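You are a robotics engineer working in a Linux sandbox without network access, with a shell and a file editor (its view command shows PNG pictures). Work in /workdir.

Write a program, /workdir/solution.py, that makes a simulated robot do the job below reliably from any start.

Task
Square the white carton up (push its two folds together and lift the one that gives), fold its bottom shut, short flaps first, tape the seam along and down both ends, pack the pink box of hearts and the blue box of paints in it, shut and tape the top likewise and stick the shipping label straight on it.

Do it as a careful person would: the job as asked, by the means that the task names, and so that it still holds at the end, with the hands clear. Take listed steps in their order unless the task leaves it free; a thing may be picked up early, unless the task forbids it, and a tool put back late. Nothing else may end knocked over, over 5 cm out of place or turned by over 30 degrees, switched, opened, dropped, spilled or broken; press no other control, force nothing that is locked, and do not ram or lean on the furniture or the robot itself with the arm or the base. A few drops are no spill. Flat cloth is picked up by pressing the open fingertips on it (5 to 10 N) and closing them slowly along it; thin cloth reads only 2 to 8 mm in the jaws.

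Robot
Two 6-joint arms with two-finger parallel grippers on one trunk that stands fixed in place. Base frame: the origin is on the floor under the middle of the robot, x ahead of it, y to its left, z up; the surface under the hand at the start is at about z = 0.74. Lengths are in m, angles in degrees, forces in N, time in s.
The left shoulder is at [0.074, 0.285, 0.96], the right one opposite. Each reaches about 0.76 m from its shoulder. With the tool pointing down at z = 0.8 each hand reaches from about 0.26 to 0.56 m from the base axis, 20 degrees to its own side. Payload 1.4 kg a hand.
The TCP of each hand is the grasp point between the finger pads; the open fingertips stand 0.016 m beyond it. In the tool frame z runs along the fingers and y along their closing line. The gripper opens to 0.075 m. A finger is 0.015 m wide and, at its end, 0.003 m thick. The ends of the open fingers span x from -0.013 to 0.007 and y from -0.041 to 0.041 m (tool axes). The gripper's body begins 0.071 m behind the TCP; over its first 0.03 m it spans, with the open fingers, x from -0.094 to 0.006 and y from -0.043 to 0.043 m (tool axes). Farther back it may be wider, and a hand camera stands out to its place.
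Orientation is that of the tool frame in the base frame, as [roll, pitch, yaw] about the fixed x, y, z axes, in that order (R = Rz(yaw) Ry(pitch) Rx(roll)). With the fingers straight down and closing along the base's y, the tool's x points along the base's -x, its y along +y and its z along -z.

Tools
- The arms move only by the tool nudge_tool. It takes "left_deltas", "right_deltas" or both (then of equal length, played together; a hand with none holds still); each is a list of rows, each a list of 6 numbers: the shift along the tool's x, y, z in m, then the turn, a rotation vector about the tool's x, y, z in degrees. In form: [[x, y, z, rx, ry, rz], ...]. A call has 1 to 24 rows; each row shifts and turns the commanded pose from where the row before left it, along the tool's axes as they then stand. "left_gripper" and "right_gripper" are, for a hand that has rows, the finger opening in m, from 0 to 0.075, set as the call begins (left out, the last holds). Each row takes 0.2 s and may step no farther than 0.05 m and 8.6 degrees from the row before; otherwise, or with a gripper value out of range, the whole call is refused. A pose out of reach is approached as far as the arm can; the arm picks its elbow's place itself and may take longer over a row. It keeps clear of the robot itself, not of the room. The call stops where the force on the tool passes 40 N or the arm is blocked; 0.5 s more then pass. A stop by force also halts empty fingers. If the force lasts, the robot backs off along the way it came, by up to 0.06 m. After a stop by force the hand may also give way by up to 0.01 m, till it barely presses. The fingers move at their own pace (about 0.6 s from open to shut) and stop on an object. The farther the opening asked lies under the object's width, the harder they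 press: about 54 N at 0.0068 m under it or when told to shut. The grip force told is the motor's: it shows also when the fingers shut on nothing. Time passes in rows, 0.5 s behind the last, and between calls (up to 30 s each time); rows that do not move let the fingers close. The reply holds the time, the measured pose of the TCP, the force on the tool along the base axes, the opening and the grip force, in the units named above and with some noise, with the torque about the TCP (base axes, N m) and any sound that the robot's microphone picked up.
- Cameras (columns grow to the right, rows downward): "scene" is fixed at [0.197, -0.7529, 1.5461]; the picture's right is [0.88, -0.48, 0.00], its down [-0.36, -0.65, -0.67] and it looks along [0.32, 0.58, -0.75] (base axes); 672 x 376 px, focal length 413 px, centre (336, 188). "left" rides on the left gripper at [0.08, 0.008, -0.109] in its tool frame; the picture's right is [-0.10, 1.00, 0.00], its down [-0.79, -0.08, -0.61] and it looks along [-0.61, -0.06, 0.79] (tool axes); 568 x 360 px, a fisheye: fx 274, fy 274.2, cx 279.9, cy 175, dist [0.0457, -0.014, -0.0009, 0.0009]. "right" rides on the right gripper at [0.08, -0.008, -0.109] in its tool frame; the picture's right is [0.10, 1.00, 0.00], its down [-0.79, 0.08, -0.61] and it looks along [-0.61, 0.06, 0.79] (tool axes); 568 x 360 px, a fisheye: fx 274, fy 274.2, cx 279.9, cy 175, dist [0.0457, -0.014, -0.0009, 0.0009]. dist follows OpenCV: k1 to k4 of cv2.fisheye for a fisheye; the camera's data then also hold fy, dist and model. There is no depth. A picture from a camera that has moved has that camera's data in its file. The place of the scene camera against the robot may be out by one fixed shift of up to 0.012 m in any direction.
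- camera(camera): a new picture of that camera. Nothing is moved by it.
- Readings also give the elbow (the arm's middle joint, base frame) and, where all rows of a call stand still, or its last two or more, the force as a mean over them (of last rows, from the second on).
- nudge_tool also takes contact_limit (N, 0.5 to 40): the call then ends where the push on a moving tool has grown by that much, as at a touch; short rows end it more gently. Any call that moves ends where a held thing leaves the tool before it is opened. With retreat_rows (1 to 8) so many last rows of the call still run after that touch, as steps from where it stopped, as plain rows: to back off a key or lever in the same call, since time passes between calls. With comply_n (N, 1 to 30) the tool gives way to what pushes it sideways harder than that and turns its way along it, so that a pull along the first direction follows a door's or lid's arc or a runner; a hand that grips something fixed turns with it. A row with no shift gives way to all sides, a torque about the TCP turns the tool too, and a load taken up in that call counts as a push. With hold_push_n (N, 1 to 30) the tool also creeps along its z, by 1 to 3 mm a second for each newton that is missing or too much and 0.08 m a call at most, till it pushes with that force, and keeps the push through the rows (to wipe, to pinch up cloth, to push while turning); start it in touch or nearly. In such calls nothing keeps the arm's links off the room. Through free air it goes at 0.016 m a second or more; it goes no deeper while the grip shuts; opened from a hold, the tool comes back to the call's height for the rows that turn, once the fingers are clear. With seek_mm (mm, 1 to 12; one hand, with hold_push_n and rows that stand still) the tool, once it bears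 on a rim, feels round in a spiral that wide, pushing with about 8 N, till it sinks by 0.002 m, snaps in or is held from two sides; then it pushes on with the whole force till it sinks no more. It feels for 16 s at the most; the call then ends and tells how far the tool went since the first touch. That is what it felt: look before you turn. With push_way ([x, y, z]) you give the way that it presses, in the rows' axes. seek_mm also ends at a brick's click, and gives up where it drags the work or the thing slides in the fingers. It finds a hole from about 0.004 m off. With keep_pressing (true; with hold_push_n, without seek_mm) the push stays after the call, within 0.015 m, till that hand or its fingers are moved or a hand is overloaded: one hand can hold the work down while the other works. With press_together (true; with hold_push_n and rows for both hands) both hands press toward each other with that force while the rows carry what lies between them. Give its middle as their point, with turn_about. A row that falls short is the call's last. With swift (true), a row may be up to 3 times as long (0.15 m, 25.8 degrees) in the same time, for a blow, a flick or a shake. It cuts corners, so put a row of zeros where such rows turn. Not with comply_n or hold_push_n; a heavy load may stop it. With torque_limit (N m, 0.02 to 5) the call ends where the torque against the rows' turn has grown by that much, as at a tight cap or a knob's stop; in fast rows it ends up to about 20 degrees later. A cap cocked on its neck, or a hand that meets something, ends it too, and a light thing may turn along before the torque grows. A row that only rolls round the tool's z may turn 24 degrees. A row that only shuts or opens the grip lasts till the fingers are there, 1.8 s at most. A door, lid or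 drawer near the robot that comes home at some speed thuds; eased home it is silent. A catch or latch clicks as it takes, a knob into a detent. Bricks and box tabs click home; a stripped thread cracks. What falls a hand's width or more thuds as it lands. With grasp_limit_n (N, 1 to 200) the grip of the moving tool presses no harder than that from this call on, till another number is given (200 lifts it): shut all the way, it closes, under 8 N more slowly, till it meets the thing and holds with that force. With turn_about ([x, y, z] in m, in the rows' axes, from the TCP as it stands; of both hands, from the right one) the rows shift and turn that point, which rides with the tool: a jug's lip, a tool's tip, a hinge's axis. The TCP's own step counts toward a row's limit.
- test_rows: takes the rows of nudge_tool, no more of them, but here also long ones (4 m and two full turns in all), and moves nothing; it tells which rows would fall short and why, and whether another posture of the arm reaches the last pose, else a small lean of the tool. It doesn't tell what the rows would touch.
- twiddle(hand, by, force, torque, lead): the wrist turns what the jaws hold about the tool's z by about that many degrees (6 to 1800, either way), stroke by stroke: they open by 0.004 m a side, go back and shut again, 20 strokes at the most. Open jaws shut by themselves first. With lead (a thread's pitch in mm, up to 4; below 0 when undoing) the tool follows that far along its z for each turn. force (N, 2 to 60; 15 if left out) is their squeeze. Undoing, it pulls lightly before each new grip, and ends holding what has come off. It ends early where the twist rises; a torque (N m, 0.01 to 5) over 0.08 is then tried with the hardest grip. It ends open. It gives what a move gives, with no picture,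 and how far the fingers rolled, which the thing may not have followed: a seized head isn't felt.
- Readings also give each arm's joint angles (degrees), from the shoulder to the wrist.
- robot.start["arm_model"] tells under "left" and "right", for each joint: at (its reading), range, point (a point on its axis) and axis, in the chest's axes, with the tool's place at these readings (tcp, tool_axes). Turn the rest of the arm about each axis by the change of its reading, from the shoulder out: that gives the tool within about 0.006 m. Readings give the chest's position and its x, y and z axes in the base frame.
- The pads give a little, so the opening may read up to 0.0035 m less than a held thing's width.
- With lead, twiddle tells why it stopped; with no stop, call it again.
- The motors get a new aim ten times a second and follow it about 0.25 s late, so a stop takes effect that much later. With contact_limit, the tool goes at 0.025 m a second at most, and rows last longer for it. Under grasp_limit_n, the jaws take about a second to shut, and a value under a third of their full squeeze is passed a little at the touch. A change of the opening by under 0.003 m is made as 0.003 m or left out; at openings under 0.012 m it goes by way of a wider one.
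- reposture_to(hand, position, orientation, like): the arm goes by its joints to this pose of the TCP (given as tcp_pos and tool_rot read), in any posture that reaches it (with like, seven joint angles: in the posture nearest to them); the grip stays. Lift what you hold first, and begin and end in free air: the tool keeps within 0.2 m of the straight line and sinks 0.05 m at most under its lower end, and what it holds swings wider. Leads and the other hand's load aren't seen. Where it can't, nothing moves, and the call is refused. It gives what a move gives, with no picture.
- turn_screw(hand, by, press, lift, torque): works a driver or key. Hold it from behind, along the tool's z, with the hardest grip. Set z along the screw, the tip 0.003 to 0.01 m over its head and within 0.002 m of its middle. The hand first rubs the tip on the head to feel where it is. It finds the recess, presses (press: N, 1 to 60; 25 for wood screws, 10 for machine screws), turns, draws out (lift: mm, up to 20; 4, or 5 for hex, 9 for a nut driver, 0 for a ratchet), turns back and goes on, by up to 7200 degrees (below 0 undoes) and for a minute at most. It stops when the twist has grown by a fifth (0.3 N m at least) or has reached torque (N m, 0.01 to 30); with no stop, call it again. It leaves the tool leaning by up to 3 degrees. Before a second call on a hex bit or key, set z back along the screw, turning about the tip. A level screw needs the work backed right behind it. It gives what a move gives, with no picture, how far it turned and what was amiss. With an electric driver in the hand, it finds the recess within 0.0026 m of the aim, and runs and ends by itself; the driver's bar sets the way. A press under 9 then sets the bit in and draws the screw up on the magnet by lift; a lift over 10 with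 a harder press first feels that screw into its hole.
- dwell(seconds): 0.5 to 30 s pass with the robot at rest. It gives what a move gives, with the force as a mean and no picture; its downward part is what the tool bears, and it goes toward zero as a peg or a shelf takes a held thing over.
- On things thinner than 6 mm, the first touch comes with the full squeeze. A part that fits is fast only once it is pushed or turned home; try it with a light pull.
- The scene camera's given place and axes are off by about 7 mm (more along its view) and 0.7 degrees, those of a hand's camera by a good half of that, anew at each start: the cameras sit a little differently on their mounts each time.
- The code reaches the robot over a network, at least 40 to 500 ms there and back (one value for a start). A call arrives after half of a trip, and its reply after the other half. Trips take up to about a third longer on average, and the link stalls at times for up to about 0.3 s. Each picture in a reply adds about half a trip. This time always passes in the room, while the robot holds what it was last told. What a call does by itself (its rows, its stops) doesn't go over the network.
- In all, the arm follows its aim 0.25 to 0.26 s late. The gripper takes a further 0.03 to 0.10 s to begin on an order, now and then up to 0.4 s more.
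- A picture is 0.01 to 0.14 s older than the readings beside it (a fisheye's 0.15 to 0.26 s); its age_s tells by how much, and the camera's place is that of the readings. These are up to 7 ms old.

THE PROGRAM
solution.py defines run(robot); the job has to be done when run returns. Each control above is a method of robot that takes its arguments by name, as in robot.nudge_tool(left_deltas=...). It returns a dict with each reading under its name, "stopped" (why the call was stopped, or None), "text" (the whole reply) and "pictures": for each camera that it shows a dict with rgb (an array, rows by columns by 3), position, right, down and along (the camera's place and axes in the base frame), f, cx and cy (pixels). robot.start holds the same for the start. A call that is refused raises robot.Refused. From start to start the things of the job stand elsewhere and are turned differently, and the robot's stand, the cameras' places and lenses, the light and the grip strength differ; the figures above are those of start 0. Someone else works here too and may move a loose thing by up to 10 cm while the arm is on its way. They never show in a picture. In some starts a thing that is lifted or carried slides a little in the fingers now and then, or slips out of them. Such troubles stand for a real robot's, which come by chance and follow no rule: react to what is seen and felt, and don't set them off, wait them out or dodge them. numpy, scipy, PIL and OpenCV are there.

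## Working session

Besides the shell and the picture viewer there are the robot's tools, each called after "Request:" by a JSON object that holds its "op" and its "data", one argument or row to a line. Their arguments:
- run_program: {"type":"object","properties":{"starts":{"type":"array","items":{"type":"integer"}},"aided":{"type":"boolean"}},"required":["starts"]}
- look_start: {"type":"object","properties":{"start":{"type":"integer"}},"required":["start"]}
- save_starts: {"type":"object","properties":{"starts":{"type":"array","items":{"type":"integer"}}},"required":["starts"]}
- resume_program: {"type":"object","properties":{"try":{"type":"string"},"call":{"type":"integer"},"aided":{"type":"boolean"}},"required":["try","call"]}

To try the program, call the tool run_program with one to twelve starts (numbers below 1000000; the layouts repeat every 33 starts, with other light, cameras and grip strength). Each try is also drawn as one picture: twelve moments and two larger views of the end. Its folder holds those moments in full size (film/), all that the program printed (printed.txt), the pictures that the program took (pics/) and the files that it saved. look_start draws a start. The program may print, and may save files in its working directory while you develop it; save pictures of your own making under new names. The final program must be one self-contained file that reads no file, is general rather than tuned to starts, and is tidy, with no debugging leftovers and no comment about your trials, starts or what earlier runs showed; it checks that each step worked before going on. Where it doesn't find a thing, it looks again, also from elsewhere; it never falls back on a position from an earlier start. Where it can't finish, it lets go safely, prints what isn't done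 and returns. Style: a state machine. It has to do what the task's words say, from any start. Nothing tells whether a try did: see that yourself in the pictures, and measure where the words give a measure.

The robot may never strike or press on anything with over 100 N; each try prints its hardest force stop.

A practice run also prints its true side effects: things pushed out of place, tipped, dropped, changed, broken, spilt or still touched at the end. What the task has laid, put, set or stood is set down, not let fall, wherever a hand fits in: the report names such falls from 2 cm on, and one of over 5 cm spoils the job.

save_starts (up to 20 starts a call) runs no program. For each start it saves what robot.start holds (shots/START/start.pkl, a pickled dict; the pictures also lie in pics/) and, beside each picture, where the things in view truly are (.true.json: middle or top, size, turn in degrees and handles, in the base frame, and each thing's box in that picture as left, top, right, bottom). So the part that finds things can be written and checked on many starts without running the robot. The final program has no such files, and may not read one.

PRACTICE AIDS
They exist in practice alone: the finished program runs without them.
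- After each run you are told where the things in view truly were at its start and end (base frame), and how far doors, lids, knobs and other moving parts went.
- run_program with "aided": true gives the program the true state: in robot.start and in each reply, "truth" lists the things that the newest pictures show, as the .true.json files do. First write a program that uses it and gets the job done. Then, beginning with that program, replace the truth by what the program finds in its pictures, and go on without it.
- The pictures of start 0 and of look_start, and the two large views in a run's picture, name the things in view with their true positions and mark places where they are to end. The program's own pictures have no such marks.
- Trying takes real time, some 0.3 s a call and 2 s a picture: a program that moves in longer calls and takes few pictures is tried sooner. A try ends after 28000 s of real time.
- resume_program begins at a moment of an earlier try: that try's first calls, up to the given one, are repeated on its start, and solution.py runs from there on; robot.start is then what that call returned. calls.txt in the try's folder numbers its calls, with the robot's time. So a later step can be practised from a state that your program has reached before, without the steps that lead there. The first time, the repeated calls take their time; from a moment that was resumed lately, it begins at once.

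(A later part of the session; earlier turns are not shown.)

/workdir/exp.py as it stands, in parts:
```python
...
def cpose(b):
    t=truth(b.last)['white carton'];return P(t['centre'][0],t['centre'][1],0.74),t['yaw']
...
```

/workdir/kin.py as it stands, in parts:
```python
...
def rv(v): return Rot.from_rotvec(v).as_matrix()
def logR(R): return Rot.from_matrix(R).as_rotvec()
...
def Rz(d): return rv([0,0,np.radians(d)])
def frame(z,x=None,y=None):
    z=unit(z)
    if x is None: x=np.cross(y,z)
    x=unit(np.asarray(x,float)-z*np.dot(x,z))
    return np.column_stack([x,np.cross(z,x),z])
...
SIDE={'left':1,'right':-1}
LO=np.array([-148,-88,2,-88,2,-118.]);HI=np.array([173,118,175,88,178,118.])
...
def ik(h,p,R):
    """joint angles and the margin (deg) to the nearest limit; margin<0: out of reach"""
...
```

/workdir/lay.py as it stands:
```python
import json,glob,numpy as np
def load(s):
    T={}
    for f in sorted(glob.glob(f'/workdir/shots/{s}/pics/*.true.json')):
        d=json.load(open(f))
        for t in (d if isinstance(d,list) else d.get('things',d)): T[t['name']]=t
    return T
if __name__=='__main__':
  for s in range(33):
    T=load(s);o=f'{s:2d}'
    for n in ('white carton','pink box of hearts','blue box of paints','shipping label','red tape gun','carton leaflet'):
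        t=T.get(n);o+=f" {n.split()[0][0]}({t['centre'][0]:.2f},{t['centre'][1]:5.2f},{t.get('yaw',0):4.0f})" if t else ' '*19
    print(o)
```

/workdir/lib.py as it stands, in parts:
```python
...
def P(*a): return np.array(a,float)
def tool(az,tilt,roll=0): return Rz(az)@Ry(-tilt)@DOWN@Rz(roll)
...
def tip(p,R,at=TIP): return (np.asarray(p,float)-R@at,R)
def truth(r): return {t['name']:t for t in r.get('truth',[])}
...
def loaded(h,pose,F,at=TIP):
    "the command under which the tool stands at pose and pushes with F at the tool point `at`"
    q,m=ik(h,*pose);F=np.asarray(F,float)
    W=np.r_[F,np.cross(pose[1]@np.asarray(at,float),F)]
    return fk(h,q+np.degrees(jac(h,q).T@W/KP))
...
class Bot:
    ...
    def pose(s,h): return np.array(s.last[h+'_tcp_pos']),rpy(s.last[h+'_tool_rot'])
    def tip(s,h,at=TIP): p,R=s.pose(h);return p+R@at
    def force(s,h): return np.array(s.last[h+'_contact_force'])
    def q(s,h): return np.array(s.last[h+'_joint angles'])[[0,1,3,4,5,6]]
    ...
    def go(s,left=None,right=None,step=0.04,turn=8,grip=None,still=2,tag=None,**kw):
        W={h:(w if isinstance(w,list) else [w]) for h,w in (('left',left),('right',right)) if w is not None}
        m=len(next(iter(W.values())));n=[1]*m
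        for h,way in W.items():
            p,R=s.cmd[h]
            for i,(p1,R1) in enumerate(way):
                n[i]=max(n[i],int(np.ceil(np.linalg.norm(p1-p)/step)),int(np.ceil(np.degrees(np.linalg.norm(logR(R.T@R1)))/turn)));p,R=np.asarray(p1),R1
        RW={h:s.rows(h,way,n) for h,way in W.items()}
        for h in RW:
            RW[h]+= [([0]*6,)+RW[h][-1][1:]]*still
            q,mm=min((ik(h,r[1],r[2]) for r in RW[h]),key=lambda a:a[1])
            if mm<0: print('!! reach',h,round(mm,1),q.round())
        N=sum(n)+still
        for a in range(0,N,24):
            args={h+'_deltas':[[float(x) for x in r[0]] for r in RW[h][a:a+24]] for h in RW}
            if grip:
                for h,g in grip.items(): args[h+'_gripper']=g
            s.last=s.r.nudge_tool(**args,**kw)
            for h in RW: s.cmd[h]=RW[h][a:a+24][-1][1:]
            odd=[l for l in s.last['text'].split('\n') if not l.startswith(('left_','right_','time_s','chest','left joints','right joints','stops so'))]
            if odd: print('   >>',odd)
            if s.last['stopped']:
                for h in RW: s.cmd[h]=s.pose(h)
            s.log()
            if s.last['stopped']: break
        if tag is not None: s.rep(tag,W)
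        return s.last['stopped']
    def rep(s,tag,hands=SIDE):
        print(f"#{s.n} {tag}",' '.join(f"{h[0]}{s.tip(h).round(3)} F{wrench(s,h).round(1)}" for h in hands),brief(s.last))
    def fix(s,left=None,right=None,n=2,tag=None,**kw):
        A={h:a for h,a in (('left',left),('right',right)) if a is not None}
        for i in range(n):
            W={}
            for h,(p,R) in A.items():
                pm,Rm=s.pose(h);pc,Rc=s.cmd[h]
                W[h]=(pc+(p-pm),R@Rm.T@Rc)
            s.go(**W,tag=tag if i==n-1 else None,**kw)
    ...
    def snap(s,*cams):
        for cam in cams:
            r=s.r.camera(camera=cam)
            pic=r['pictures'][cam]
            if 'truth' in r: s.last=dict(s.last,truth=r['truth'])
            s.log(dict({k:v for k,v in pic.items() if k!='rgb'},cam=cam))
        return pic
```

View /workdir/runs/018_start18/film.png

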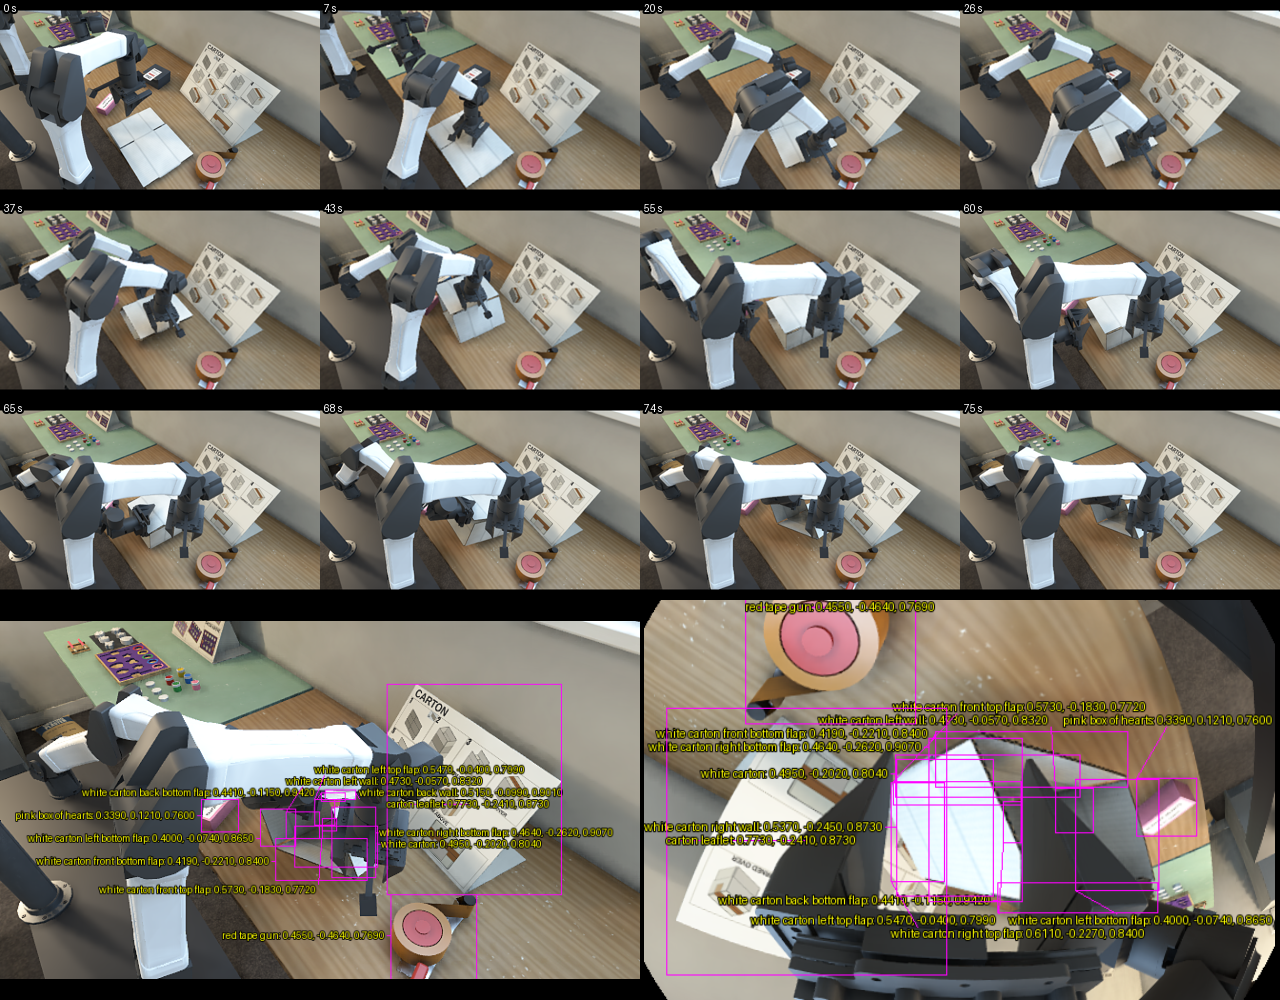

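```bash
cd /workdir; python3 - <<'E'
s=open('lib.py').read()
s=s.replace("""    def rep(s,tag""","""    def grip(s,tag=None,**g):
        kw={k:g.pop(k) for k in list(g) if k not in SIDE}
        s.go(**{h:s.cmd[h] for h in g},grip=g,still=0,tag=tag,**kw)
        return [s.last[h+'_finger_gap'] for h in g]
    def rep(s,tag""")
s=s.replace("n=[1]*m","n=[1]*m").replace("if mm<0: print('!! reach',h,round(mm,1),q.round())","if mm<0: raise SystemExit(f'!! reach {h} {mm:.1f} {q.round()} {tag}')")
s=s.replace("raise SystemExit(f","raise RuntimeError(f")
open('lib.py','w').write(s)
E
cat > solution.py <<'E'
import sys; sys.path.insert(0,'/workdir')
from exp import *
def run(robot):
    b=Bot(robot,('018_start18',28))
    c,yaw=cpose(b);u=Rz(yaw)[:,0];w=Rz(yaw)[:,1]
    m=np.array(truth(b.last)['white carton back wall']['centre'])
    R=tool(yaw+90-15,86,90)
    b.go(left=(m-0.15*w+Z*0.015,R),right=(P(0.30,-0.42,0.96),tool(20,15)))
    b.go(left=(m-0.05*w+Z*0.01,R),step=0.015,tag='in')
    print(b.grip(left=0.0,tag='grip'))
    c,yaw=cpose(b);C0=Rz(yaw);p0=c+Z*0.072
    pc,Rc=b.pose('left')
    gp=C0.T@(pc-p0);gR=C0.T@Rc
    def hand(p,C): return (p+C@gp,C@gR)
    UP=np.column_stack([[1,0,0],[0,0,-1],[0,1,0]])
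    def mid(t): return C0@rv(t*logR(C0.T@UP))
    T=P(0.40,-0.02,0.86)
    b.go(left=hand(p0+Z*0.05,C0),step=0.02,tag='lift')
    b.snap('scene')
    b.go(left=[hand(P(0.46,-0.08,0.89),mid(0.33)),hand(P(0.42,-0.03,0.91),mid(0.66)),hand(T+Z*0.035,UP)],step=0.02,turn=6,tag='turned')
    b.snap('scene')
    for z in (0.02,0.01,0,-0.01):
        b.go(left=hand(T+Z*z,UP),step=0.01,tag=z)
    b.snap('scene')
E
```

```text
(no output)
```

Request:
{"op": "resume_program", "data": {
  "try": "018_start18",
  "call": 28,
  "aided": true
}}

```text
start 18: the program ran to its end; ended at 80 s after 12 calls; force stops 0; side effects: ro carton back is still touched; ro carton back bottom is still touched; picture: runs/019_start18/film.png
truly, at the start (base frame, m): white carton middle [0.378, -0.111, 0.742], turned -94.0 degrees; pink box of hearts middle [0.339, 0.121, 0.76], turned 117.0 degrees; white carton inside top [0.334, -0.108, 0.813], turned -94.0 degrees; blue box of paints middle [0.488, 0.243, 0.757], turned -82.0 degrees; shipping label middle [0.629, 0.124, 0.815], turned -79.0 degrees; white carton front bottom flap middle [0.292, -0.105, 0.742], turned to 0.0 degrees (shut 90.0, open 0.0); white carton left bottom flap middle [0.298, -0.076, 0.748], turned to 0.0 degrees (shut 90.0, open 0.0); white carton back bottom flap middle [0.283, -0.245, 0.751], turned to 0.0 degrees (shut 90.0, open 0.0); white carton left wall middle [0.38, -0.081, 0.748], turned to 2.0 degrees (shut 90.0, open 0.0); white carton back wall middle [0.37, -0.25, 0.751], turned to 178.0 degrees (shut 90.0, open 0.0); white carton right bottom flap middle [0.285, -0.275, 0.744], turned to -0.0 degrees (shut 90.0, open 0.0); white carton right wall middle [0.368, -0.281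, 0.744], turned to 2.0 degrees (shut 90.0, open 0.0); white carton left top flap middle [0.463, -0.086, 0.748], turned to 0.0 degrees (shut 90.0, open 0.0); white carton front top flap middle [0.465, -0.116, 0.742], turned to 0.0 degrees (shut 90.0, open 0.0); white carton back top flap middle [0.456, -0.256, 0.751], turned to 0.0 degrees (shut 90.0, open 0.0); red tape gun middle [0.455, -0.464, 0.769], turned 21.0 degrees
truly, at the end (base frame, m): white carton middle [0.405, -0.085, 0.862], turned 2.0 degrees; pink box of hearts middle [0.339, 0.121, 0.76], turned 117.0 degrees; shipping label middle [0.63, 0.124, 0.815], turned -79.0 degrees; white carton back bottom flap middle [0.419, 0.062, 0.947], turned to -6.2 degrees (shut 90.0, open 0.0); white carton back wall middle [0.42, 0.058, 0.861], turned to 98.0 degrees (shut 90.0, open 0.0); white carton right bottom flap middle [0.513, -0.01, 0.944], turned to 1.1 degrees (shut 90.0, open 0.0); white carton left bottom flap middle [0.311, -0.016, 0.944], turned to 0.0 degrees (shut 90.0, open 0.0); white carton right wall middle [0.514, -0.01, 0.862], turned to 82.0 degrees (shut 90.0, open 0.0); white carton front bottom flap middle [0.405, -0.084, 0.949], turned to 1.1 degrees (shut 90.0, open 0.0); white carton left wall middle [0.311, -0.017, 0.862], turned to 82.0 degrees (shut 90.0, open 0.0); white carton back top flap middle [0.42, 0.059, 0.775], turned to -2.4 degrees (shut 90.0, open 0.0); white carton left top flap middle [0.311, -0.017, 0.779], turned to 1.3 degrees (shut 90.0, open 0.0); white carton front top flap middle [0.405, -0.085, 0.776], turned to 1.5 degrees (shut 90.0, open 0.0); red tape gun middle [0.455, -0.464, 0.769], turned 21.0 degrees; label feeder middle [0.662, 0.13, 0.777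], turned -79.0 degrees
truly, parts that move: white carton front bottom flap turns from 90 (shut) to 0 (open) degrees: 0 at the start, 0 to 1.2 on the way, 1.1 at the end; white carton left bottom flap turns from 90 (shut) to 0 (open) degrees: 0 at the start, 0 to 0 on the way, 0 at the end; white carton back bottom flap turns from 90 (shut) to 0 (open) degrees: 0 at the start, -6.2 to 1.3 on the way, -6.2 at the end; white carton left wall turns from 90 (shut) to 0 (open) degrees: 2 at the start, 2 to 82.7 on the way, 82 at the end; white carton back wall turns from 90 (shut) to 0 (open) degrees: 178 at the start, 97.3 to 178 on the way, 98 at the end; white carton right bottom flap turns from 90 (shut) to 0 (open) degrees: -0 at the start, -0 to 1.1 on the way, 1.1 at the end; white carton right wall turns from 90 (shut) to 0 (open) degrees: 2 at the start, 2 to 82.7 on the way, 82 at the end; white carton left top flap turns from 90 (shut) to 0 (open) degrees: 0 at the start, 0 to 1.3 on the way, 1.3 at the end
#30 in l[ 0.433 -0.152  0.902] F[ 2.1 -1.2 -1.1] BW=97 |[0.475, -0.137, 0.742] y-100 t0
#31 grip l[ 0.432 -0.152  0.897] F[ 2.1 -1.1 -0.4] BW=100 |[0.468, -0.137, 0.752] y-101 t4
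[0.0026]
#32 lift l[ 0.432 -0.153  0.935] F[-0.1  0.2 -0. ] BW=100 |[0.468, -0.136, 0.791] y-101 t4
#34 turned l[0.424 0.065 0.93 ] F[-0.2 -0.8 -1.3] BW=98 Bb=-3 |[0.405, -0.085, 0.884] y2 t92
#36 0.02 l[0.419 0.068 0.917] F[ 0.8 -1.3 -2.4] BW=98 Bb=-3 Ft=2 |[0.399, -0.082, 0.869] y2 t91
#37 0.01 l[0.42  0.066 0.914] F[ 1.8 -1.6 -5.8] BW=98 Bb=-4 Ft=2 |[0.4, -0.083, 0.866] y2 t91
#38 0 l[0.424 0.064 0.911] F[ 1.9 -1.7 -8.1] BW=98 Bb=-6 Ft=2 |[0.403, -0.084, 0.863] y2 t90
#39 -0.01 l[0.426 0.063 0.909] F[  2.3  -2.1 -10.8] BW=98 Bb=-6 Bt=-2 Ft=2 |[0.405, -0.085, 0.862] y2 t90
```

```bash
cd /workdir
cat > solution.py <<'E'
import sys; sys.path.insert(0,'/workdir')
from exp import *
def run(robot):
    b=Bot(robot,('019_start18',37))
    def arc(h,d,a,r,R):
        a=np.radians(a);return tip(h+r*(np.sin(a)*d+np.cos(a)*Z),R)
    h=P(0.308,-0.025,0.914);d=P(1,0,0);R=tool(25,15)
    b.go(right=[tip(P(0.27,-0.2,0.98),R),arc(h,d,-30,0.052,R)],grip={'right':0.0})
    b.fix(right=arc(h,d,-30,0.052,R),n=1,tag='pre')
    for a in (15,30,45,60,75,90,105,120,135,150):
        b.go(right=arc(h,d,a,0.048,R),step=0.01,tag=a)
    b.snap('right','scene')
    b.go(right=[arc(h,d,a,0.048,R) for a in (120,90)]+[tip(h+[0.05,0,0.08],R)],step=0.015,tag='rel')
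    h=P(0.512,-0.025,0.914);d=P(-1,0,0);R=tool(28,33)
    b.go(right=[tip(h+[0.025,0,0.085],tool(28,42)),arc(h,d,-35,0.05,tool(28,36))],tag='pre')
    for a in (15,30,45,60,75,90,105,120,135,150):
        b.go(right=arc(h,d,a,0.045,R),step=0.01,tag=a)
    b.go(right=[arc(h,d,a,0.045,R) for a in (120,90)]+[tip(h+[-0.08,-0.02,0.08],R)],step=0.015,tag='rel')
    b.snap('right','scene')
E
```

```text
(no output)
```

Request:
{"op": "resume_program", "data": {
  "try": "019_start18",
  "call": 37,
  "aided": true
}}

```text
start 18: the program ran to its end; ended at 119 s after 29 calls; force stops 0; side effects: ro carton back is still touched; ro carton back bottom is still touched; picture: runs/020_start18/film.png
truly, at the start (base frame, m): white carton middle [0.378, -0.111, 0.742], turned -94.0 degrees; pink box of hearts middle [0.339, 0.121, 0.76], turned 117.0 degrees; white carton inside top [0.334, -0.108, 0.813], turned -94.0 degrees; blue box of paints middle [0.488, 0.243, 0.757], turned -82.0 degrees; shipping label middle [0.629, 0.124, 0.815], turned -79.0 degrees; white carton front bottom flap middle [0.292, -0.105, 0.742], turned to 0.0 degrees (shut 90.0, open 0.0); white carton left bottom flap middle [0.298, -0.076, 0.748], turned to 0.0 degrees (shut 90.0, open 0.0); white carton back bottom flap middle [0.283, -0.245, 0.751], turned to 0.0 degrees (shut 90.0, open 0.0); white carton left wall middle [0.38, -0.081, 0.748], turned to 2.0 degrees (shut 90.0, open 0.0); white carton back wall middle [0.37, -0.25, 0.751], turned to 178.0 degrees (shut 90.0, open 0.0); white carton right bottom flap middle [0.285, -0.275, 0.744], turned to -0.0 degrees (shut 90.0, open 0.0); white carton right wall middle [0.368, -0.281, 0.744], turned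 to 2.0 degrees (shut 90.0, open 0.0); white carton left top flap middle [0.463, -0.086, 0.748], turned to 0.0 degrees (shut 90.0, open 0.0); white carton front top flap middle [0.465, -0.116, 0.742], turned to 0.0 degrees (shut 90.0, open 0.0); white carton back top flap middle [0.456, -0.256, 0.751], turned to 0.0 degrees (shut 90.0, open 0.0); red tape gun middle [0.455, -0.464, 0.769], turned 21.0 degrees
truly, at the end (base frame, m): white carton middle [0.411, -0.082, 0.864], turned 3.0 degrees; pink box of hearts middle [0.339, 0.121, 0.76], turned 117.0 degrees; white carton inside top [0.406, -0.01, 0.908], turned 3.0 degrees; blue box of paints middle [0.488, 0.243, 0.757], turned -82.0 degrees; shipping label middle [0.63, 0.124, 0.815], turned -79.0 degrees; white carton back bottom flap middle [0.414, 0.065, 0.95], turned to -5.2 degrees (shut 90.0, open 0.0); white carton back wall middle [0.416, 0.061, 0.864], turned to 95.2 degrees (shut 90.0, open 0.0); white carton right bottom flap middle [0.512, -0.005, 0.949], turned to 1.0 degrees (shut 90.0, open 0.0); white carton left bottom flap middle [0.31, -0.015, 0.944], turned to 1.4 degrees (shut 90.0, open 0.0); white carton right wall middle [0.515, -0.005, 0.867], turned to 84.8 degrees (shut 90.0, open 0.0); white carton left wall middle [0.312, -0.015, 0.861], turned to 84.8 degrees (shut 90.0, open 0.0); white carton front bottom flap middle [0.409, -0.081, 0.95], turned to 1.1 degrees (shut 90.0, open 0.0); white carton back top flap middle [0.418, 0.061, 0.778], turned to -0.3 degrees (shut 90.0, open 0.0); white carton right top flap middle [0.517, -0.006, 0.784], turned to -0.0 degrees (shut 90.0, open 0.0); white carton left top flap middle [0.315, -0.015, 0.779], turned to 1.2 degrees (shut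 90.0, open 0.0); white carton front top flap middle [0.413, -0.082, 0.778], turned to 0.6 degrees (shut 90.0, open 0.0)
truly, parts that move: white carton front bottom flap turns from 90 (shut) to 0 (open) degrees: 0 at the start, 0 to 1.2 on the way, 1.1 at the end; white carton left bottom flap turns from 90 (shut) to 0 (open) degrees: 0 at the start, 0 to 11.6 on the way, 1.4 at the end; white carton back bottom flap turns from 90 (shut) to 0 (open) degrees: 0 at the start, -5.5 to 1.3 on the way, -5.2 at the end; white carton left wall turns from 90 (shut) to 0 (open) degrees: 2 at the start, 2 to 102.4 on the way, 84.8 at the end; white carton back wall turns from 90 (shut) to 0 (open) degrees: 178 at the start, 77.6 to 178 on the way, 95.2 at the end; white carton right bottom flap turns from 90 (shut) to 0 (open) degrees: -0 at the start, -0 to 1.1 on the way, 1 at the end; white carton right wall turns from 90 (shut) to 0 (open) degrees: 2 at the start, 2 to 102.4 on the way, 84.8 at the end; white carton left top flap turns from 90 (shut) to 0 (open) degrees: 0 at the start, 0 to 1.3 on the way, 1.2 at the end
ow 1 (row 1: the arm would meet the other arm; short by 0.006 m and 0.0 degrees)']
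#43 60 r[ 0.312 -0.025  0.961] F[ 4.5  0.2 -7.8] BW=86 Bb=-5 Lb=3 |[0.433, -0.082, 0.865] y3 t90
   >> ['right hand out of reach, approached as far as the arm can: row 1 (row 1: the arm would meet the other arm; short by 0.007 m and 0.0 degrees)']
#44 75 r[ 0.312 -0.025  0.961] F[  6.1   1.4 -13.7] BW=86 Bb=-5 Lb=3 |[0.433, -0.082, 0.865] y3 t90
#45 90 r[ 0.316 -0.024  0.96 ] F[  7.3   2.8 -19.8] BW=84 Bb=-5 Lb=5 |[0.436, -0.082, 0.865] y3 t90
#46 105 r[ 0.316 -0.024  0.948] F[  7.3   2.9 -20.2] BW=84 Bb=-5 Lb=10 |[0.436, -0.082, 0.865] y3 t90
#47 120 r[ 0.311 -0.027  0.935] F[  7.1   3.  -20. ] BW=84 Bb=-5 Lb=12 |[0.436, -0.081, 0.864] y3 t90
#48 135 r[ 0.309 -0.026  0.923] F[  6.7   3.3 -20.9] BW=78 Bb=-6 Lb=8 |[0.453, -0.077, 0.864] y3 t90
#49 150 r[ 0.31  -0.025  0.922] F[  6.8   4.4 -25.6] BW=78 Bb=-6 Lb=7 |[0.453, -0.077, 0.864] y3 t90
   >> ['right hand out of reach, approached as far as the arm can: row 5 (row 5: the arm would meet the other arm; short by 0.007 m and 0.0 degrees)']
#52 rel r[ 0.317 -0.024  0.956] F[-5.5 -9.7 33.1] BW=81 Bb=-5 Lb=2 |[0.446, -0.079, 0.865] y3 t90
   >> ['right hand out of reach, approached as far as the arm can: row 1 (row 1: the arm would meet the other arm; short by 0.037 m and 5.0 degrees)']
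#53 pre r[ 0.316 -0.025  0.956] F[17.2 -0.6  7.1] BW=82 Bb=-5 Lb=2 |[0.444, -0.079, 0.864] y3 t90
#54 15 r[ 0.282 -0.026  0.958] F[19.8  1.4  8.4] BW=92 Bb=-5 Lb=2 |[0.419, -0.082, 0.864] y3 t90
#55 30 r[ 0.275 -0.019  0.965] F[21.2  2.3  1.1] BW=93 Bb=-5 Lb=2 |[0.416, -0.082, 0.864] y3 t90
#56 45 r[ 0.26  -0.023  0.96 ] F[22.4  3.4  1.3] BW=94 Bb=-5 Lb=2 |[0.414, -0.082, 0.864] y3 t90
#57 60 r[ 0.25  -0.024  0.954] F[23.   4.1 -0. ] BW=94 Bb=-5 Lb=2 |[0.412, -0.082, 0.864] y3 t90
#58 75 r[ 0.242 -0.025  0.946] F[23.4  4.5 -1.3] BW=95 Bb=-5 Lb=2 |[0.411, -0.082, 0.864] y3 t90
#59 90 r[ 0.238 -0.026  0.936] F[23.6  4.6 -1.3] BW=95 Bb=-5 Lb=2 |[0.411, -0.082, 0.864] y3 t90
#60 105 r[ 0.234 -0.029  0.925] F[23.5  4.6  0.1] BW=95 Bb=-5 Lb=2 |[0.411, -0.082, 0.864] y3 t90
#61 120 r[ 0.233 -0.03   0.913] F[23.3  4.   2.8] BW=95 Bb=-5 Lb=2 |[0.411, -0.082, 0.864] y3 t90
#62 135 r[ 0.235 -0.03   0.905] F[22.9  3.   6.9] BW=95 Bb=-5 Lb=2 |[0.411, -0.082, 0.864] y3 t90
#63 150 r[ 0.243 -0.031  0.9  ] F[22.2  2.2  6.7] BW=95 Bb=-5 |[0.411, -0.082, 0.864] y3 t90
#64 rel r[ 0.229 -0.031  1.021] F[ 25.    7.3 -16.7] BW=95 Bb=-5 |[0.411, -0.082, 0.864] y3 t90
```

```bash
cd /workdir; head -14 runs/020_start18/printed.txt
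```

```text
#39 pre r[ 0.284 -0.025  0.959] F[ 0.  -0.   1.4] BW=98 Bb=-4 Ft=2 |[0.4, -0.083, 0.865] y2 t90
#40 15 r[ 0.311 -0.025  0.96 ] F[ 0.6 -0.6  1. ] BW=86 Bb=-5 Lb=3 |[0.433, -0.082, 0.865] y3 t90
   >> ['right hand out of reach, approached as far as the arm can: row 1 (row 1: the arm would meet the other arm; short by 0.006 m and 0.0 degrees)']
#41 30 r[ 0.311 -0.025  0.96 ] F[ 1.6 -0.9 -0. ] BW=86 Bb=-5 Lb=3 |[0.433, -0.082, 0.865] y3 t90
   >> ['right hand out of reach, approached as far as the arm can: row 1 (row 1: the arm would meet the other arm; short by 0.007 m and 0.0 degrees)']
#42 45 r[ 0.312 -0.025  0.96 ] F[ 2.9 -0.6 -2.9] BW=86 Bb=-5 Lb=3 |[0.433, -0.082, 0.865] y3 t90
   >> ['right hand out of reach, approached as far as the arm can: row 1 (row 1: the arm would meet the other arm; short by 0.006 m and 0.0 degrees)']
#43 60 r[ 0.312 -0.025  0.961] F[ 4.5  0.2 -7.8] BW=86 Bb=-5 Lb=3 |[0.433, -0.082, 0.865] y3 t90
   >> ['right hand out of reach, approached as far as the arm can: row 1 (row 1: the arm would meet the other arm; short by 0.007 m and 0.0 degrees)']
#44 75 r[ 0.312 -0.025  0.961] F[  6.1   1.4 -13.7] BW=86 Bb=-5 Lb=3 |[0.433, -0.082, 0.865] y3 t90
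#45 90 r[ 0.316 -0.024  0.96 ] F[  7.3   2.8 -19.8] BW=84 Bb=-5 Lb=5 |[0.436, -0.082, 0.865] y3 t90
#46 105 r[ 0.316 -0.024  0.948] F[  7.3   2.9 -20.2] BW=84 Bb=-5 Lb=10 |[0.436, -0.082, 0.865] y3 t90
#47 120 r[ 0.311 -0.027  0.935] F[  7.1   3.  -20. ] BW=84 Bb=-5 Lb=12 |[0.436, -0.081, 0.864] y3 t90
#48 135 r[ 0.309 -0.026  0.923] F[  6.7   3.3 -20.9] BW=78 Bb=-6 Lb=8 |[0.453, -0.077, 0.864] y3 t90
```

```bash
cd /workdir
cat > t1.py <<'E'
from lib import *
def gunpose(roller,d,gam,al,L=0.19,rev=False):
    g=np.radians(gam);gx=-Z*np.cos(g)-d*np.sin(g);gy=-d*np.cos(g)+Z*np.sin(g);gz=np.cross(gx,gy)
    a=np.radians(al);z=-gz*np.cos(a)+gx*np.sin(a);x=-gx*np.cos(a)-gz*np.sin(a)
    return roller-L*gx,frame(z,x=-x if rev else x)
for rev in (False,True):
 for al in (0,20,35,45):
  for xc,yc in ((0.40,-0.1),(0.48,-0.1),(0.48,0.0)):
    s=f'rev{rev:d} al{al} c{xc},{yc}: '
    for phi in range(-180,180,15):
        f=Rz(phi)[:,0];m=[]
        for zt in (0.843,0.913):
            c=P(xc,yc,zt)
            for p,g in ((c+0.115*f-0.06*Z,-15),(c+0.115*f+0.015*Z,-10),(c+0.013*Z,15),(c-0.115*f+0.015*Z,40),(c-0.115*f-0.06*Z,45)):
                m.append(ik('right',*gunpose(p,-f,g,al,rev=rev))[1])
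        if min(m)>-3: s+=f' {phi}:{min(m):.0f}'
    print(s)
E
python3 t1.py
```

```text
rev0 al0 c0.4,-0.1: 
rev0 al0 c0.48,-0.1: 
rev0 al0 c0.48,0.0: 
rev0 al20 c0.4,-0.1: 
rev0 al20 c0.48,-0.1: 
rev0 al20 c0.48,0.0: 
rev0 al35 c0.4,-0.1: 
rev0 al35 c0.48,-0.1: 
rev0 al35 c0.48,0.0: 
rev0 al45 c0.4,-0.1: 
rev0 al45 c0.48,-0.1: 
rev0 al45 c0.48,0.0: 
rev1 al0 c0.4,-0.1:  -105:-2 -90:2 -75:13 -60:11 -45:-1
rev1 al0 c0.48,-0.1:  -90:16 -75:19 -60:14 -45:1
rev1 al0 c0.48,0.0:  -75:20 -60:25 -45:16 -30:3
rev1 al20 c0.4,-0.1:  -75:18 -60:25 -45:34 -30:16 -15:-3
rev1 al20 c0.48,-0.1:  -75:22 -60:35 -45:30 -30:2
rev1 al20 c0.48,0.0:  -60:19 -45:30 -30:4
rev1 al35 c0.4,-0.1:  -60:25 -45:27 -30:3
rev1 al35 c0.48,-0.1:  -60:23 -45:-1
rev1 al35 c0.48,0.0:  -45:-2
rev1 al45 c0.4,-0.1:  -60:-3 -45:8
rev1 al45 c0.48,-0.1:  -60:-0
rev1 al45 c0.48,0.0: 
```

```bash
cd /workdir; cat > t1.py <<'E'
from lib import *
def gunpose(roller,d,gam,al,L=0.19,rev=False):
    g=np.radians(gam);gx=-Z*np.cos(g)-d*np.sin(g);gy=-d*np.cos(g)+Z*np.sin(g);gz=np.cross(gx,gy)
    a=np.radians(al);z=-gz*np.cos(a)+gx*np.sin(a);x=-gx*np.cos(a)-gz*np.sin(a)
    return roller-L*gx,frame(z,x=-x if rev else x)
for al in (30,45,55):
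  for xc,yc in ((0.40,-0.1),(0.46,-0.05),(0.46,-0.2)):
    for phi in (-15,0,15,30,45,60):
        f=Rz(phi)[:,0];s=f'al{al} c{xc},{yc} phi{phi}: '
        for zt in (0.843,0.913):
            c=P(xc,yc,zt)
            for p,g in ((c+0.115*f-0.06*Z,-8),(c+0.115*f+0.015*Z,0),(c+0.013*Z,30),(c-0.115*f+0.015*Z,45),(c-0.115*f-0.06*Z,45)):
                q,m=ik('right',*gunpose(p,-f,g,al));j=np.argmin(np.minimum(q-LO,HI-q))+1
                s+=f' {m:4.0f}j{j}'
            s+=' |'
        print(s)
E
python3 t1.py
```

```text
al30 c0.4,-0.1 phi-15:    -2j6   -2j6  -10j6  -22j6  -22j6 |   -2j6   -2j6  -10j6  -22j6  -22j6 |
al30 c0.4,-0.1 phi0:    14j4   17j4   15j6    2j6  -16j2 |   -4j4   -4j4   15j6    2j6    2j3 |
al30 c0.4,-0.1 phi15:   -20j4  -23j4   24j5   15j4   12j3 |  -27j4  -29j4   23j4   -5j4   16j4 |
al30 c0.4,-0.1 phi30:   -41j4  -36j4    3j4   -6j4   14j4 |  -50j4  -48j4  -12j4  -23j4   -4j4 |
al30 c0.4,-0.1 phi45:   -58j4  -52j4  -20j4  -18j4   -3j4 |  -66j4  -64j4  -35j4  -32j4  -17j4 |
al30 c0.4,-0.1 phi60:   -69j4  -64j4  -40j4  -31j4  -19j4 |  -76j4  -75j4  -59j4  -45j4  -30j4 |
al30 c0.46,-0.05 phi-15:   -12j6  -11j6  -13j6  -16j6  -16j6 |  -12j6  -11j6  -13j6  -16j6  -16j6 |
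al30 c0.46,-0.05 phi0:   -12j4   -4j4    6j6   -0j6   -5j3 |  -23j4  -19j4    6j6   -0j6   -0j6 |
al30 c0.46,-0.05 phi15:   -46j4  -37j4   26j5   20j3    9j3 |  -56j4  -51j4   26j5   22j5   19j3 |
al30 c0.46,-0.05 phi30:   -74j4  -65j4   11j4    8j4   24j5 |  -82j4  -78j4   -5j4   -8j4    9j4 |
al30 c0.46,-0.05 phi45:   -93j4  -86j4  -26j4  -17j4   -3j4 | -100j4  -97j4  -51j4  -31j4  -16j4 |
al30 c0.46,-0.05 phi60:  -105j4  -99j4  -55j4  -38j4  -26j4 | -112j4 -110j4  -61j4  -52j4  -37j4 |
al30 c0.46,-0.2 phi-15:     4j4   12j4   16j6    3j3  -14j3 |  -12j4  -13j4   16j6    6j6    2j3 |
al30 c0.46,-0.2 phi0:   -27j4  -22j4   24j5   20j5   15j3 |  -37j4  -34j4   23j4    2j4   20j5 |
al30 c0.46,-0.2 phi15:   -51j4  -44j4    1j4   -5j4   13j4 |  -59j4  -57j4  -14j4  -22j4   -4j4 |
al30 c0.46,-0.2 phi30:   -68j4  -61j4  -24j4  -19j4   -5j4 |  -75j4  -73j4  -39j4  -33j4  -18j4 |
al30 c0.46,-0.2 phi45:   -78j4  -73j4  -47j4  -35j4  -23j4 |  -85j4  -84j4  -66j4  -48j4  -34j4 |
al30 c0.46,-0.2 phi60:   -83j4  -79j4  -62j4  -66j4  -50j4 |  -89j4  -90j4  -69j4  -74j4  -66j4 |
al45 c0.4,-0.1 phi-15:     4j6    2j6  -10j6  -38j6  -38j6 |    4j6    2j6  -10j6  -38j6  -38j6 |
al45 c0.4,-0.1 phi0:     0j4    5j4   13j6  -10j6  -10j6 |  -17j4  -18j4   13j6  -10j6  -10j6 |
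al45 c0.4,-0.1 phi15:   -21j4  -20j4   39j5   19j4    5j3 |  -33j4  -31j4   28j4    5j4   20j3 |
al45 c0.4,-0.1 phi30:   -41j4  -34j4   20j4    1j4   23j4 |  -52j4  -50j4    4j4  -16j4    3j4 |
al45 c0.4,-0.1 phi45:   -55j4  -49j4   -2j4   -9j4    8j4 |  -66j4  -65j4  -18j4  -25j4   -8j4 |
al45 c0.4,-0.1 phi60:   -65j4  -60j4  -22j4  -22j4   -8j4 |  -75j4  -75j4  -40j4  -36j4  -21j4 |
al45 c0.46,-0.05 phi-15:    -4j6   -4j6  -12j6  -25j6  -25j6 |   -8j6   -8j6  -12j6  -25j6  -25j6 |
al45 c0.46,-0.05 phi0:   -25j4  -17j4    6j6   -4j6   -4j6 |  -37j4  -34j4    6j6   -4j6   -4j6 |
al45 c0.46,-0.05 phi15:   -52j4  -43j4   30j6   18j3    4j3 |  -63j4  -59j4   30j6   33j6   17j3 |
al45 c0.46,-0.05 phi30:   -74j4  -65j4   28j4   27j4   28j5 |  -84j4  -80j4   12j4   10j4   28j4 |
al45 c0.46,-0.05 phi45:   -90j4  -82j4   -2j4   -1j4   14j4 | -100j4  -96j4  -20j4  -17j4   -0j4 |
al45 c0.46,-0.05 phi60:  -101j4  -95j4  -41j4  -23j4   -9j4 | -110j4 -108j4  -47j4  -38j4  -22j4 |
al45 c0.46,-0.2 phi-15:    -9j4   -6j4   14j6   -3j6   -6j3 |  -19j4  -18j4   14j6   -3j6   -3j6 |
al45 c0.46,-0.2 phi0:   -31j4  -23j4   39j5   22j3    6j3 |  -43j4  -40j4   28j4   13j4   21j3 |
al45 c0.46,-0.2 phi15:   -50j4  -43j4   19j4    4j4   25j4 |  -62j4  -59j4    3j4  -13j4    6j4 |
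al45 c0.46,-0.2 phi30:   -65j4  -59j4   -4j4   -9j4    7j4 |  -75j4  -73j4  -21j4  -25j4   -8j4 |
al45 c0.46,-0.2 phi45:   -74j4  -69j4  -26j4  -24j4  -10j4 |  -84j4  -83j4  -54j4  -38j4  -23j4 |
al45 c0.46,-0.2 phi60:   -77j4  -75j4  -51j4  -47j4  -32j4 |  -87j4  -89j4  -58j4  -67j4  -46j4 |
al55 c0.4,-0.1 phi-15:     5j6    3j6  -14j6  -52j6  -52j6 |   -3j4   -8j4  -14j6  -52j6  -52j6 |
al55 c0.4,-0.1 phi0:   -13j4   -6j4    9j6  -24j6  -24j6 |  -19j4  -21j4    9j6  -24j6  -24j6 |
al55 c0.4,-0.1 phi15:   -24j4  -20j4   35j6   22j3    4j3 |  -38j4  -36j4   29j4   12j4   20j3 |
al55 c0.4,-0.1 phi30:   -41j4  -34j4   27j4    5j4   23j3 |  -54j4  -52j4   11j4  -12j4    6j4 |
al55 c0.4,-0.1 phi45:   -54j4  -48j4    8j4   -3j4   15j4 |  -66j4  -65j4   -8j4  -19j4   -2j4 |
al55 c0.4,-0.1 phi60:   -61j4  -57j4  -10j4  -15j4    0j4 |  -73j4  -73j4  -27j4  -30j4  -14j4 |
al55 c0.46,-0.05 phi-15:    -7j6   -3j6  -15j6  -34j6  -34j6 |  -21j4  -22j4  -15j6  -34j6  -34j6 |
al55 c0.46,-0.05 phi0:   -33j4  -25j4    5j6  -10j6  -10j6 |  -47j4  -44j4    5j6  -10j6  -10j6 |
al55 c0.46,-0.05 phi15:   -56j4  -47j4   27j6   19j3    3j3 |  -69j4  -64j4   27j6   25j6   18j3 |
al55 c0.46,-0.05 phi30:   -75j4  -66j4   34j4   34j5   24j3 |  -87j4  -82j4   18j4   19j4   34j5 |
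al55 c0.46,-0.05 phi45:   -89j4  -81j4   11j4   10j4   27j4 | -100j4  -96j4   -7j4   -6j4   11j4 |
al55 c0.46,-0.05 phi60:   -97j4  -91j4  -16j4  -12j4    3j4 | -108j4 -106j4  -39j4  -27j4  -11j4 |
al55 c0.46,-0.2 phi-15:   -13j4  -14j4   11j6  -14j6  -14j6 |  -27j4  -26j4   11j6  -14j6  -14j6 |
al55 c0.46,-0.2 phi0:   -34j4  -26j4   36j6   22j3    4j3 |  -47j4  -45j4   29j4   19j4   20j3 |
al55 c0.46,-0.2 phi15:   -51j4  -43j4   27j4   10j4   26j3 |  -63j4  -61j4   11j4   -7j4   12j4 |
al55 c0.46,-0.2 phi30:   -63j4  -56j4    7j4   -2j4   15j4 |  -75j4  -73j4   -9j4  -18j4   -1j4 |
al55 c0.46,-0.2 phi45:   -70j4  -65j4  -13j4  -16j4   -1j4 |  -82j4  -81j4  -33j4  -31j4  -15j4 |
al55 c0.46,-0.2 phi60:   -72j4  -70j4  -43j4  -36j4  -22j4 |  -83j4  -86j4  -51j4  -62j4  -35j4 |
```

```bash
cd /workdir; cat >> exp.py <<'E'
def grasp_rev(G,al):
    a=np.radians(al);gx,gz=G[:,0],G[:,2]
    return frame(-gz*np.cos(a)+gx*np.sin(a),x=gx*np.cos(a)+gz*np.sin(a))
def gunframe(d,gam):
    g=np.radians(gam);gx=-Z*np.cos(g)-d*np.sin(g);gy=-d*np.cos(g)+Z*np.sin(g)
    return np.column_stack([gx,gy,np.cross(gx,gy)])
E
cat > t1.py <<'E'
from exp import *
import lay
for s in range(33):
    t=lay.load(s).get('red tape gun')
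    if not t: continue
    H=np.array(t['handles'][0]);o=f"{s} {H} {t['yaw']}"
    for al in (0,15,30):
        q,m=ik('right',H,grasp_rev(Rz(t['yaw']),al));o+=f' | al{al} m{m:.0f} j6 {q[5]:.0f}'
    print(o)
E
python3 t1.py
```

```text
0 [ 0.308 -0.636  0.769] 9.0 | al0 m6 j6 112 | al15 m11 j6 107 | al30 m16 j6 102
1 [ 0.306 -0.471  0.769] 9.0 | al0 m-12 j6 130 | al15 m-5 j6 123 | al30 m0 j6 118
4 [ 0.472 -0.474  0.769] 20.0 | al0 m-15 j6 133 | al15 m-11 j6 129 | al30 m-10 j6 128
5 [ 0.342 -0.461  0.769] 19.0 | al0 m-7 j6 125 | al15 m-1 j6 119 | al30 m4 j6 114
7 [ 0.382 -0.639  0.769] 31.0 | al0 m21 j6 97 | al15 m26 j6 92 | al30 m31 j6 87
10 [ 0.465 -0.434  0.769] -3.0 | al0 m-45 j6 163 | al15 m-44 j6 162 | al30 m-43 j6 161
12 [ 0.407 -0.525  0.769] 14.0 | al0 m-10 j6 128 | al15 m-6 j6 124 | al30 m-4 j6 122
16 [ 0.419 -0.589  0.769] 10.0 | al0 m-9 j6 127 | al15 m-5 j6 123 | al30 m-3 j6 121
18 [ 0.373 -0.513  0.769] 21.0 | al0 m-1 j6 119 | al15 m5 j6 113 | al30 m9 j6 109
25 [ 0.339 -0.602  0.769] 7.0 | al0 m-2 j6 120 | al15 m2 j6 116 | al30 m6 j6 112
27 [ 0.312 -0.489  0.769] -13.0 | al0 m-34 j6 152 | al15 m-31 j6 149 | al30 m-29 j6 147
28 [ 0.446 -0.55   0.769] 8.0 | al0 m-17 j6 135 | al15 m-14 j6 132 | al30 m-13 j6 131
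29 [ 0.402 -0.504  0.769] 12.0 | al0 m-15 j6 133 | al15 m-10 j6 128 | al30 m-8 j6 126
30 [ 0.449 -0.518  0.769] 28.0 | al0 m0 j6 118 | al15 m5 j6 113 | al30 m8 j6 110
```

```bash
cd /workdir; cat >> exp.py <<'E'
def jway(b,h,*poses,n=8):
    q0=ik(h,*b.cmd[h])[0];out=[]
    for p in poses:
        q1=ik(h,*p)[0] if isinstance(p,tuple) else np.asarray(p,float)
        out+=[fk(h,q0+(q1-q0)*i/n) for i in range(1,n+1)];q0=q1
    return out
def gun(b):
    t=truth(b.last).get('red tape gun');return t and (t['centre'],t['yaw'],t['tilt'],t.get('handles'))
E
cat > solution.py <<'E'
import sys; sys.path.insert(0,'/workdir')
from exp import *
def run(robot):
    b=Bot(robot)
    G=Rz(21);H=P(0.373,-0.513,0.769);R=grasp_rev(G,20)
    H=H+0.01*G[:,0]-0.004*Z
    b.go(right=jway(b,'right',(H+Z*0.1,R)),grip={'right':0.06})
    b.go(left=tip(P(0.385,-0.045,0.80),tool(-80,32)))
    b.go(left=loaded('left',tip(P(0.385,-0.045,0.75),tool(-80,32)),-Z*8),step=0.015,tag='L')
    b.go(right=(H+Z*0.04,R));b.fix(right=(H+Z*0.04,R),n=1)
    b.snap('right')
    p,Rc=b.cmd['right']
    b.go(right=(p-Z*0.037,Rc),step=0.015,tag='down')
    print(b.grip(right=0.0,tag='grip'),b.pose('right')[0],gun(b))
    b.snap('right')
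    b.go(right=(p+Z*0.08,Rc),step=0.02,tag='lift');print(b.pose('right')[0],gun(b),b.force('right'))
    b.snap('right','scene')
    d=P(-0.26,0.966,0)
    def at(p,gam): 
        G=gunframe(d,gam);return (p-0.19*G[:,0],grasp_rev(G,20))
    b.go(right=jway(b,'right',at(P(0.42,-0.30,0.86),5),n=10),tag='over')
    b.snap('right','scene','left');print(b.pose('right'),gun(b),b.force('right'))
    b.go(right=at(P(0.40,-0.29,0.80),5),tag='over')
    b.snap('scene','left');print(b.pose('right'),gun(b),b.force('right'))
E
```

```text
(no output)
```

Request:
{"op": "run_program", "data": {
  "starts": [18],
  "aided": true
}}

```text
start 18: the program ran to its end; ended at 34 s after 21 calls; force stops 0; side effects: ro carton left is still touched; ro carton left bottom is still touched; ro gun is still touched; picture: runs/021_start18/film.png
truly, at the start (base frame, m): white carton middle [0.378, -0.111, 0.742], turned -94.0 degrees; pink box of hearts middle [0.339, 0.121, 0.76], turned 117.0 degrees; white carton inside top [0.334, -0.108, 0.813], turned -94.0 degrees; blue box of paints middle [0.488, 0.243, 0.757], turned -82.0 degrees; shipping label middle [0.629, 0.124, 0.815], turned -79.0 degrees; white carton front bottom flap middle [0.292, -0.105, 0.742], turned to 0.0 degrees (shut 90.0, open 0.0); white carton left bottom flap middle [0.298, -0.076, 0.748], turned to 0.0 degrees (shut 90.0, open 0.0); white carton back bottom flap middle [0.283, -0.245, 0.751], turned to 0.0 degrees (shut 90.0, open 0.0); white carton left wall middle [0.38, -0.081, 0.748], turned to 2.0 degrees (shut 90.0, open 0.0); white carton back wall middle [0.37, -0.25, 0.751], turned to 178.0 degrees (shut 90.0, open 0.0); white carton right bottom flap middle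 [0.285, -0.275, 0.744], turned to -0.0 degrees (shut 90.0, open 0.0); white carton right wall middle [0.368, -0.281, 0.744], turned to 2.0 degrees (shut 90.0, open 0.0); white carton left top flap middle [0.463, -0.086, 0.748], turned to 0.0 degrees (shut 90.0, open 0.0); white carton front top flap middle [0.465, -0.116, 0.742], turned to 0.0 degrees (shut 90.0, open 0.0); white carton back top flap middle [0.456, -0.256, 0.751], turned to 0.0 degrees (shut 90.0, open 0.0); red tape gun middle [0.455, -0.464, 0.769], turned 21.0 degrees
truly, at the end (base frame, m): white carton middle [0.379, -0.112, 0.742], turned -94.0 degrees; pink box of hearts middle [0.339, 0.121, 0.76], turned 117.0 degrees; white carton inside top [0.334, -0.109, 0.813], turned -94.0 degrees; blue box of paints middle [0.488, 0.243, 0.757], turned -82.0 degrees; shipping label middle [0.629, 0.124, 0.815], turned -79.0 degrees; white carton left wall middle [0.381, -0.082, 0.748], turned to 2.0 degrees (shut 90.0, open 0.0); white carton left bottom flap middle [0.299, -0.077, 0.748], turned to 0.2 degrees (shut 90.0, open 0.0); red tape gun middle [0.405, -0.292, 0.909], turned -35.0 degrees; white carton front bottom flap middle [0.293, -0.107, 0.742], turned to 0.0 degrees (shut 90.0, open 0.0); white carton left top flap middle [0.463, -0.088, 0.748], turned to 0.0 degrees (shut 90.0, open 0.0); white carton front top flap middle [0.465, -0.118, 0.742], turned to 0.1 degrees (shut 90.0, open 0.0); white carton back wall middle [0.37, -0.252, 0.75], turned to 178.0 degrees (shut 90.0, open 0.0); white carton back bottom flap middle [0.284, -0.246, 0.75], turned to 0.0 degrees (shut 90.0, open 0.0); white carton right wall middle [0.368, -0.282, 0.744], turned to 2.0 degrees (shut 90.0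, open 0.0); white carton back top flap middle [0.456, -0.258, 0.75], turned to 0.0 degrees (shut 90.0, open 0.0); white carton right bottom flap middle [0.286, -0.277, 0.744], turned to -0.0 degrees (shut 90.0, open 0.0)
truly, parts that move: white carton front bottom flap turns from 90 (shut) to 0 (open) degrees: 0 at the start, 0 to 0.1 on the way, 0 at the end; white carton left bottom flap turns from 90 (shut) to 0 (open) degrees: 0 at the start, 0 to 0.3 on the way, 0.2 at the end; white carton back bottom flap turns from 90 (shut) to 0 (open) degrees: 0 at the start, 0 to 0 on the way, 0 at the end; white carton left wall turns from 90 (shut) to 0 (open) degrees: 2 at the start, 2 to 2 on the way, 2 at the end; white carton back wall turns from 90 (shut) to 0 (open) degrees: 178 at the start, 178 to 178 on the way, 178 at the end; white carton right bottom flap turns from 90 (shut) to 0 (open) degrees: -0 at the start, -0 to -0 on the way, -0 at the end; white carton right wall turns from 90 (shut) to 0 (open) degrees: 2 at the start, 2 to 2 on the way, 2 at the end; white carton left top flap turns from 90 (shut) to 0 (open) degrees: 0 at the start, 0 to 0 on the way, 0 at the end
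#4 L l[ 0.37  -0.025  0.748] F[  2.1  -4.2 -12.3] BW=178 |[0.378, -0.111, 0.742] y-94 t0
#8 down r[ 0.387 -0.511  0.752] F[ 0.7 -0.2  0.3] BW=178 |[0.379, -0.111, 0.742] y-94 t0
#9 grip r[ 0.387 -0.51   0.752] F[ 0.6 -0.2  0.2] BW=178 |[0.379, -0.111, 0.742] y-94 t0
[0.0218] [ 0.3844 -0.5111  0.7685] ([0.455, -0.464, 0.769], 21.0, 0, [[0.374, -0.514, 0.769]])
#11 lift r[ 0.365 -0.499  0.835] F[-1.  -0.2  9.1] BW=178 |[0.379, -0.112, 0.742] y-94 t0
[ 0.364  -0.5001  0.8512] ([0.434, -0.454, 0.844], 21.0, 7, [[0.353, -0.503, 0.851]]) [ 0.2  0.3 -6.3]
#15 over r[ 0.42  -0.284  1.011] F[4.8 1.2 1.2] BW=178 |[0.379, -0.112, 0.742] y-94 t0
(array([ 0.4046, -0.2879,  1.0157]), array([[-0.4436, -0.2439,  0.8624],
       [-0.139 ,  0.9693,  0.2026],
       [-0.8854, -0.03  , -0.4639]])) ([0.401, -0.31, 0.932], -145.0, 86, [[0.403, -0.288, 1.024]]) [ 2.7 -0.5 -2.7]
#19 over r[ 0.412 -0.268  0.988] F[ 6.4  0.4 -2.8] BW=178 |[0.379, -0.112, 0.742] y-94 t0
(array([ 0.3966, -0.2718,  0.9908]), array([[-0.3218, -0.2675,  0.9082],
       [-0.1501,  0.9615,  0.23  ],
       [-0.9348, -0.0623, -0.3496]])) ([0.405, -0.292, 0.909], -35.0, 93, [[0.394, -0.271, 1.001]]) [ 1.6 -0.9  2.6]
```

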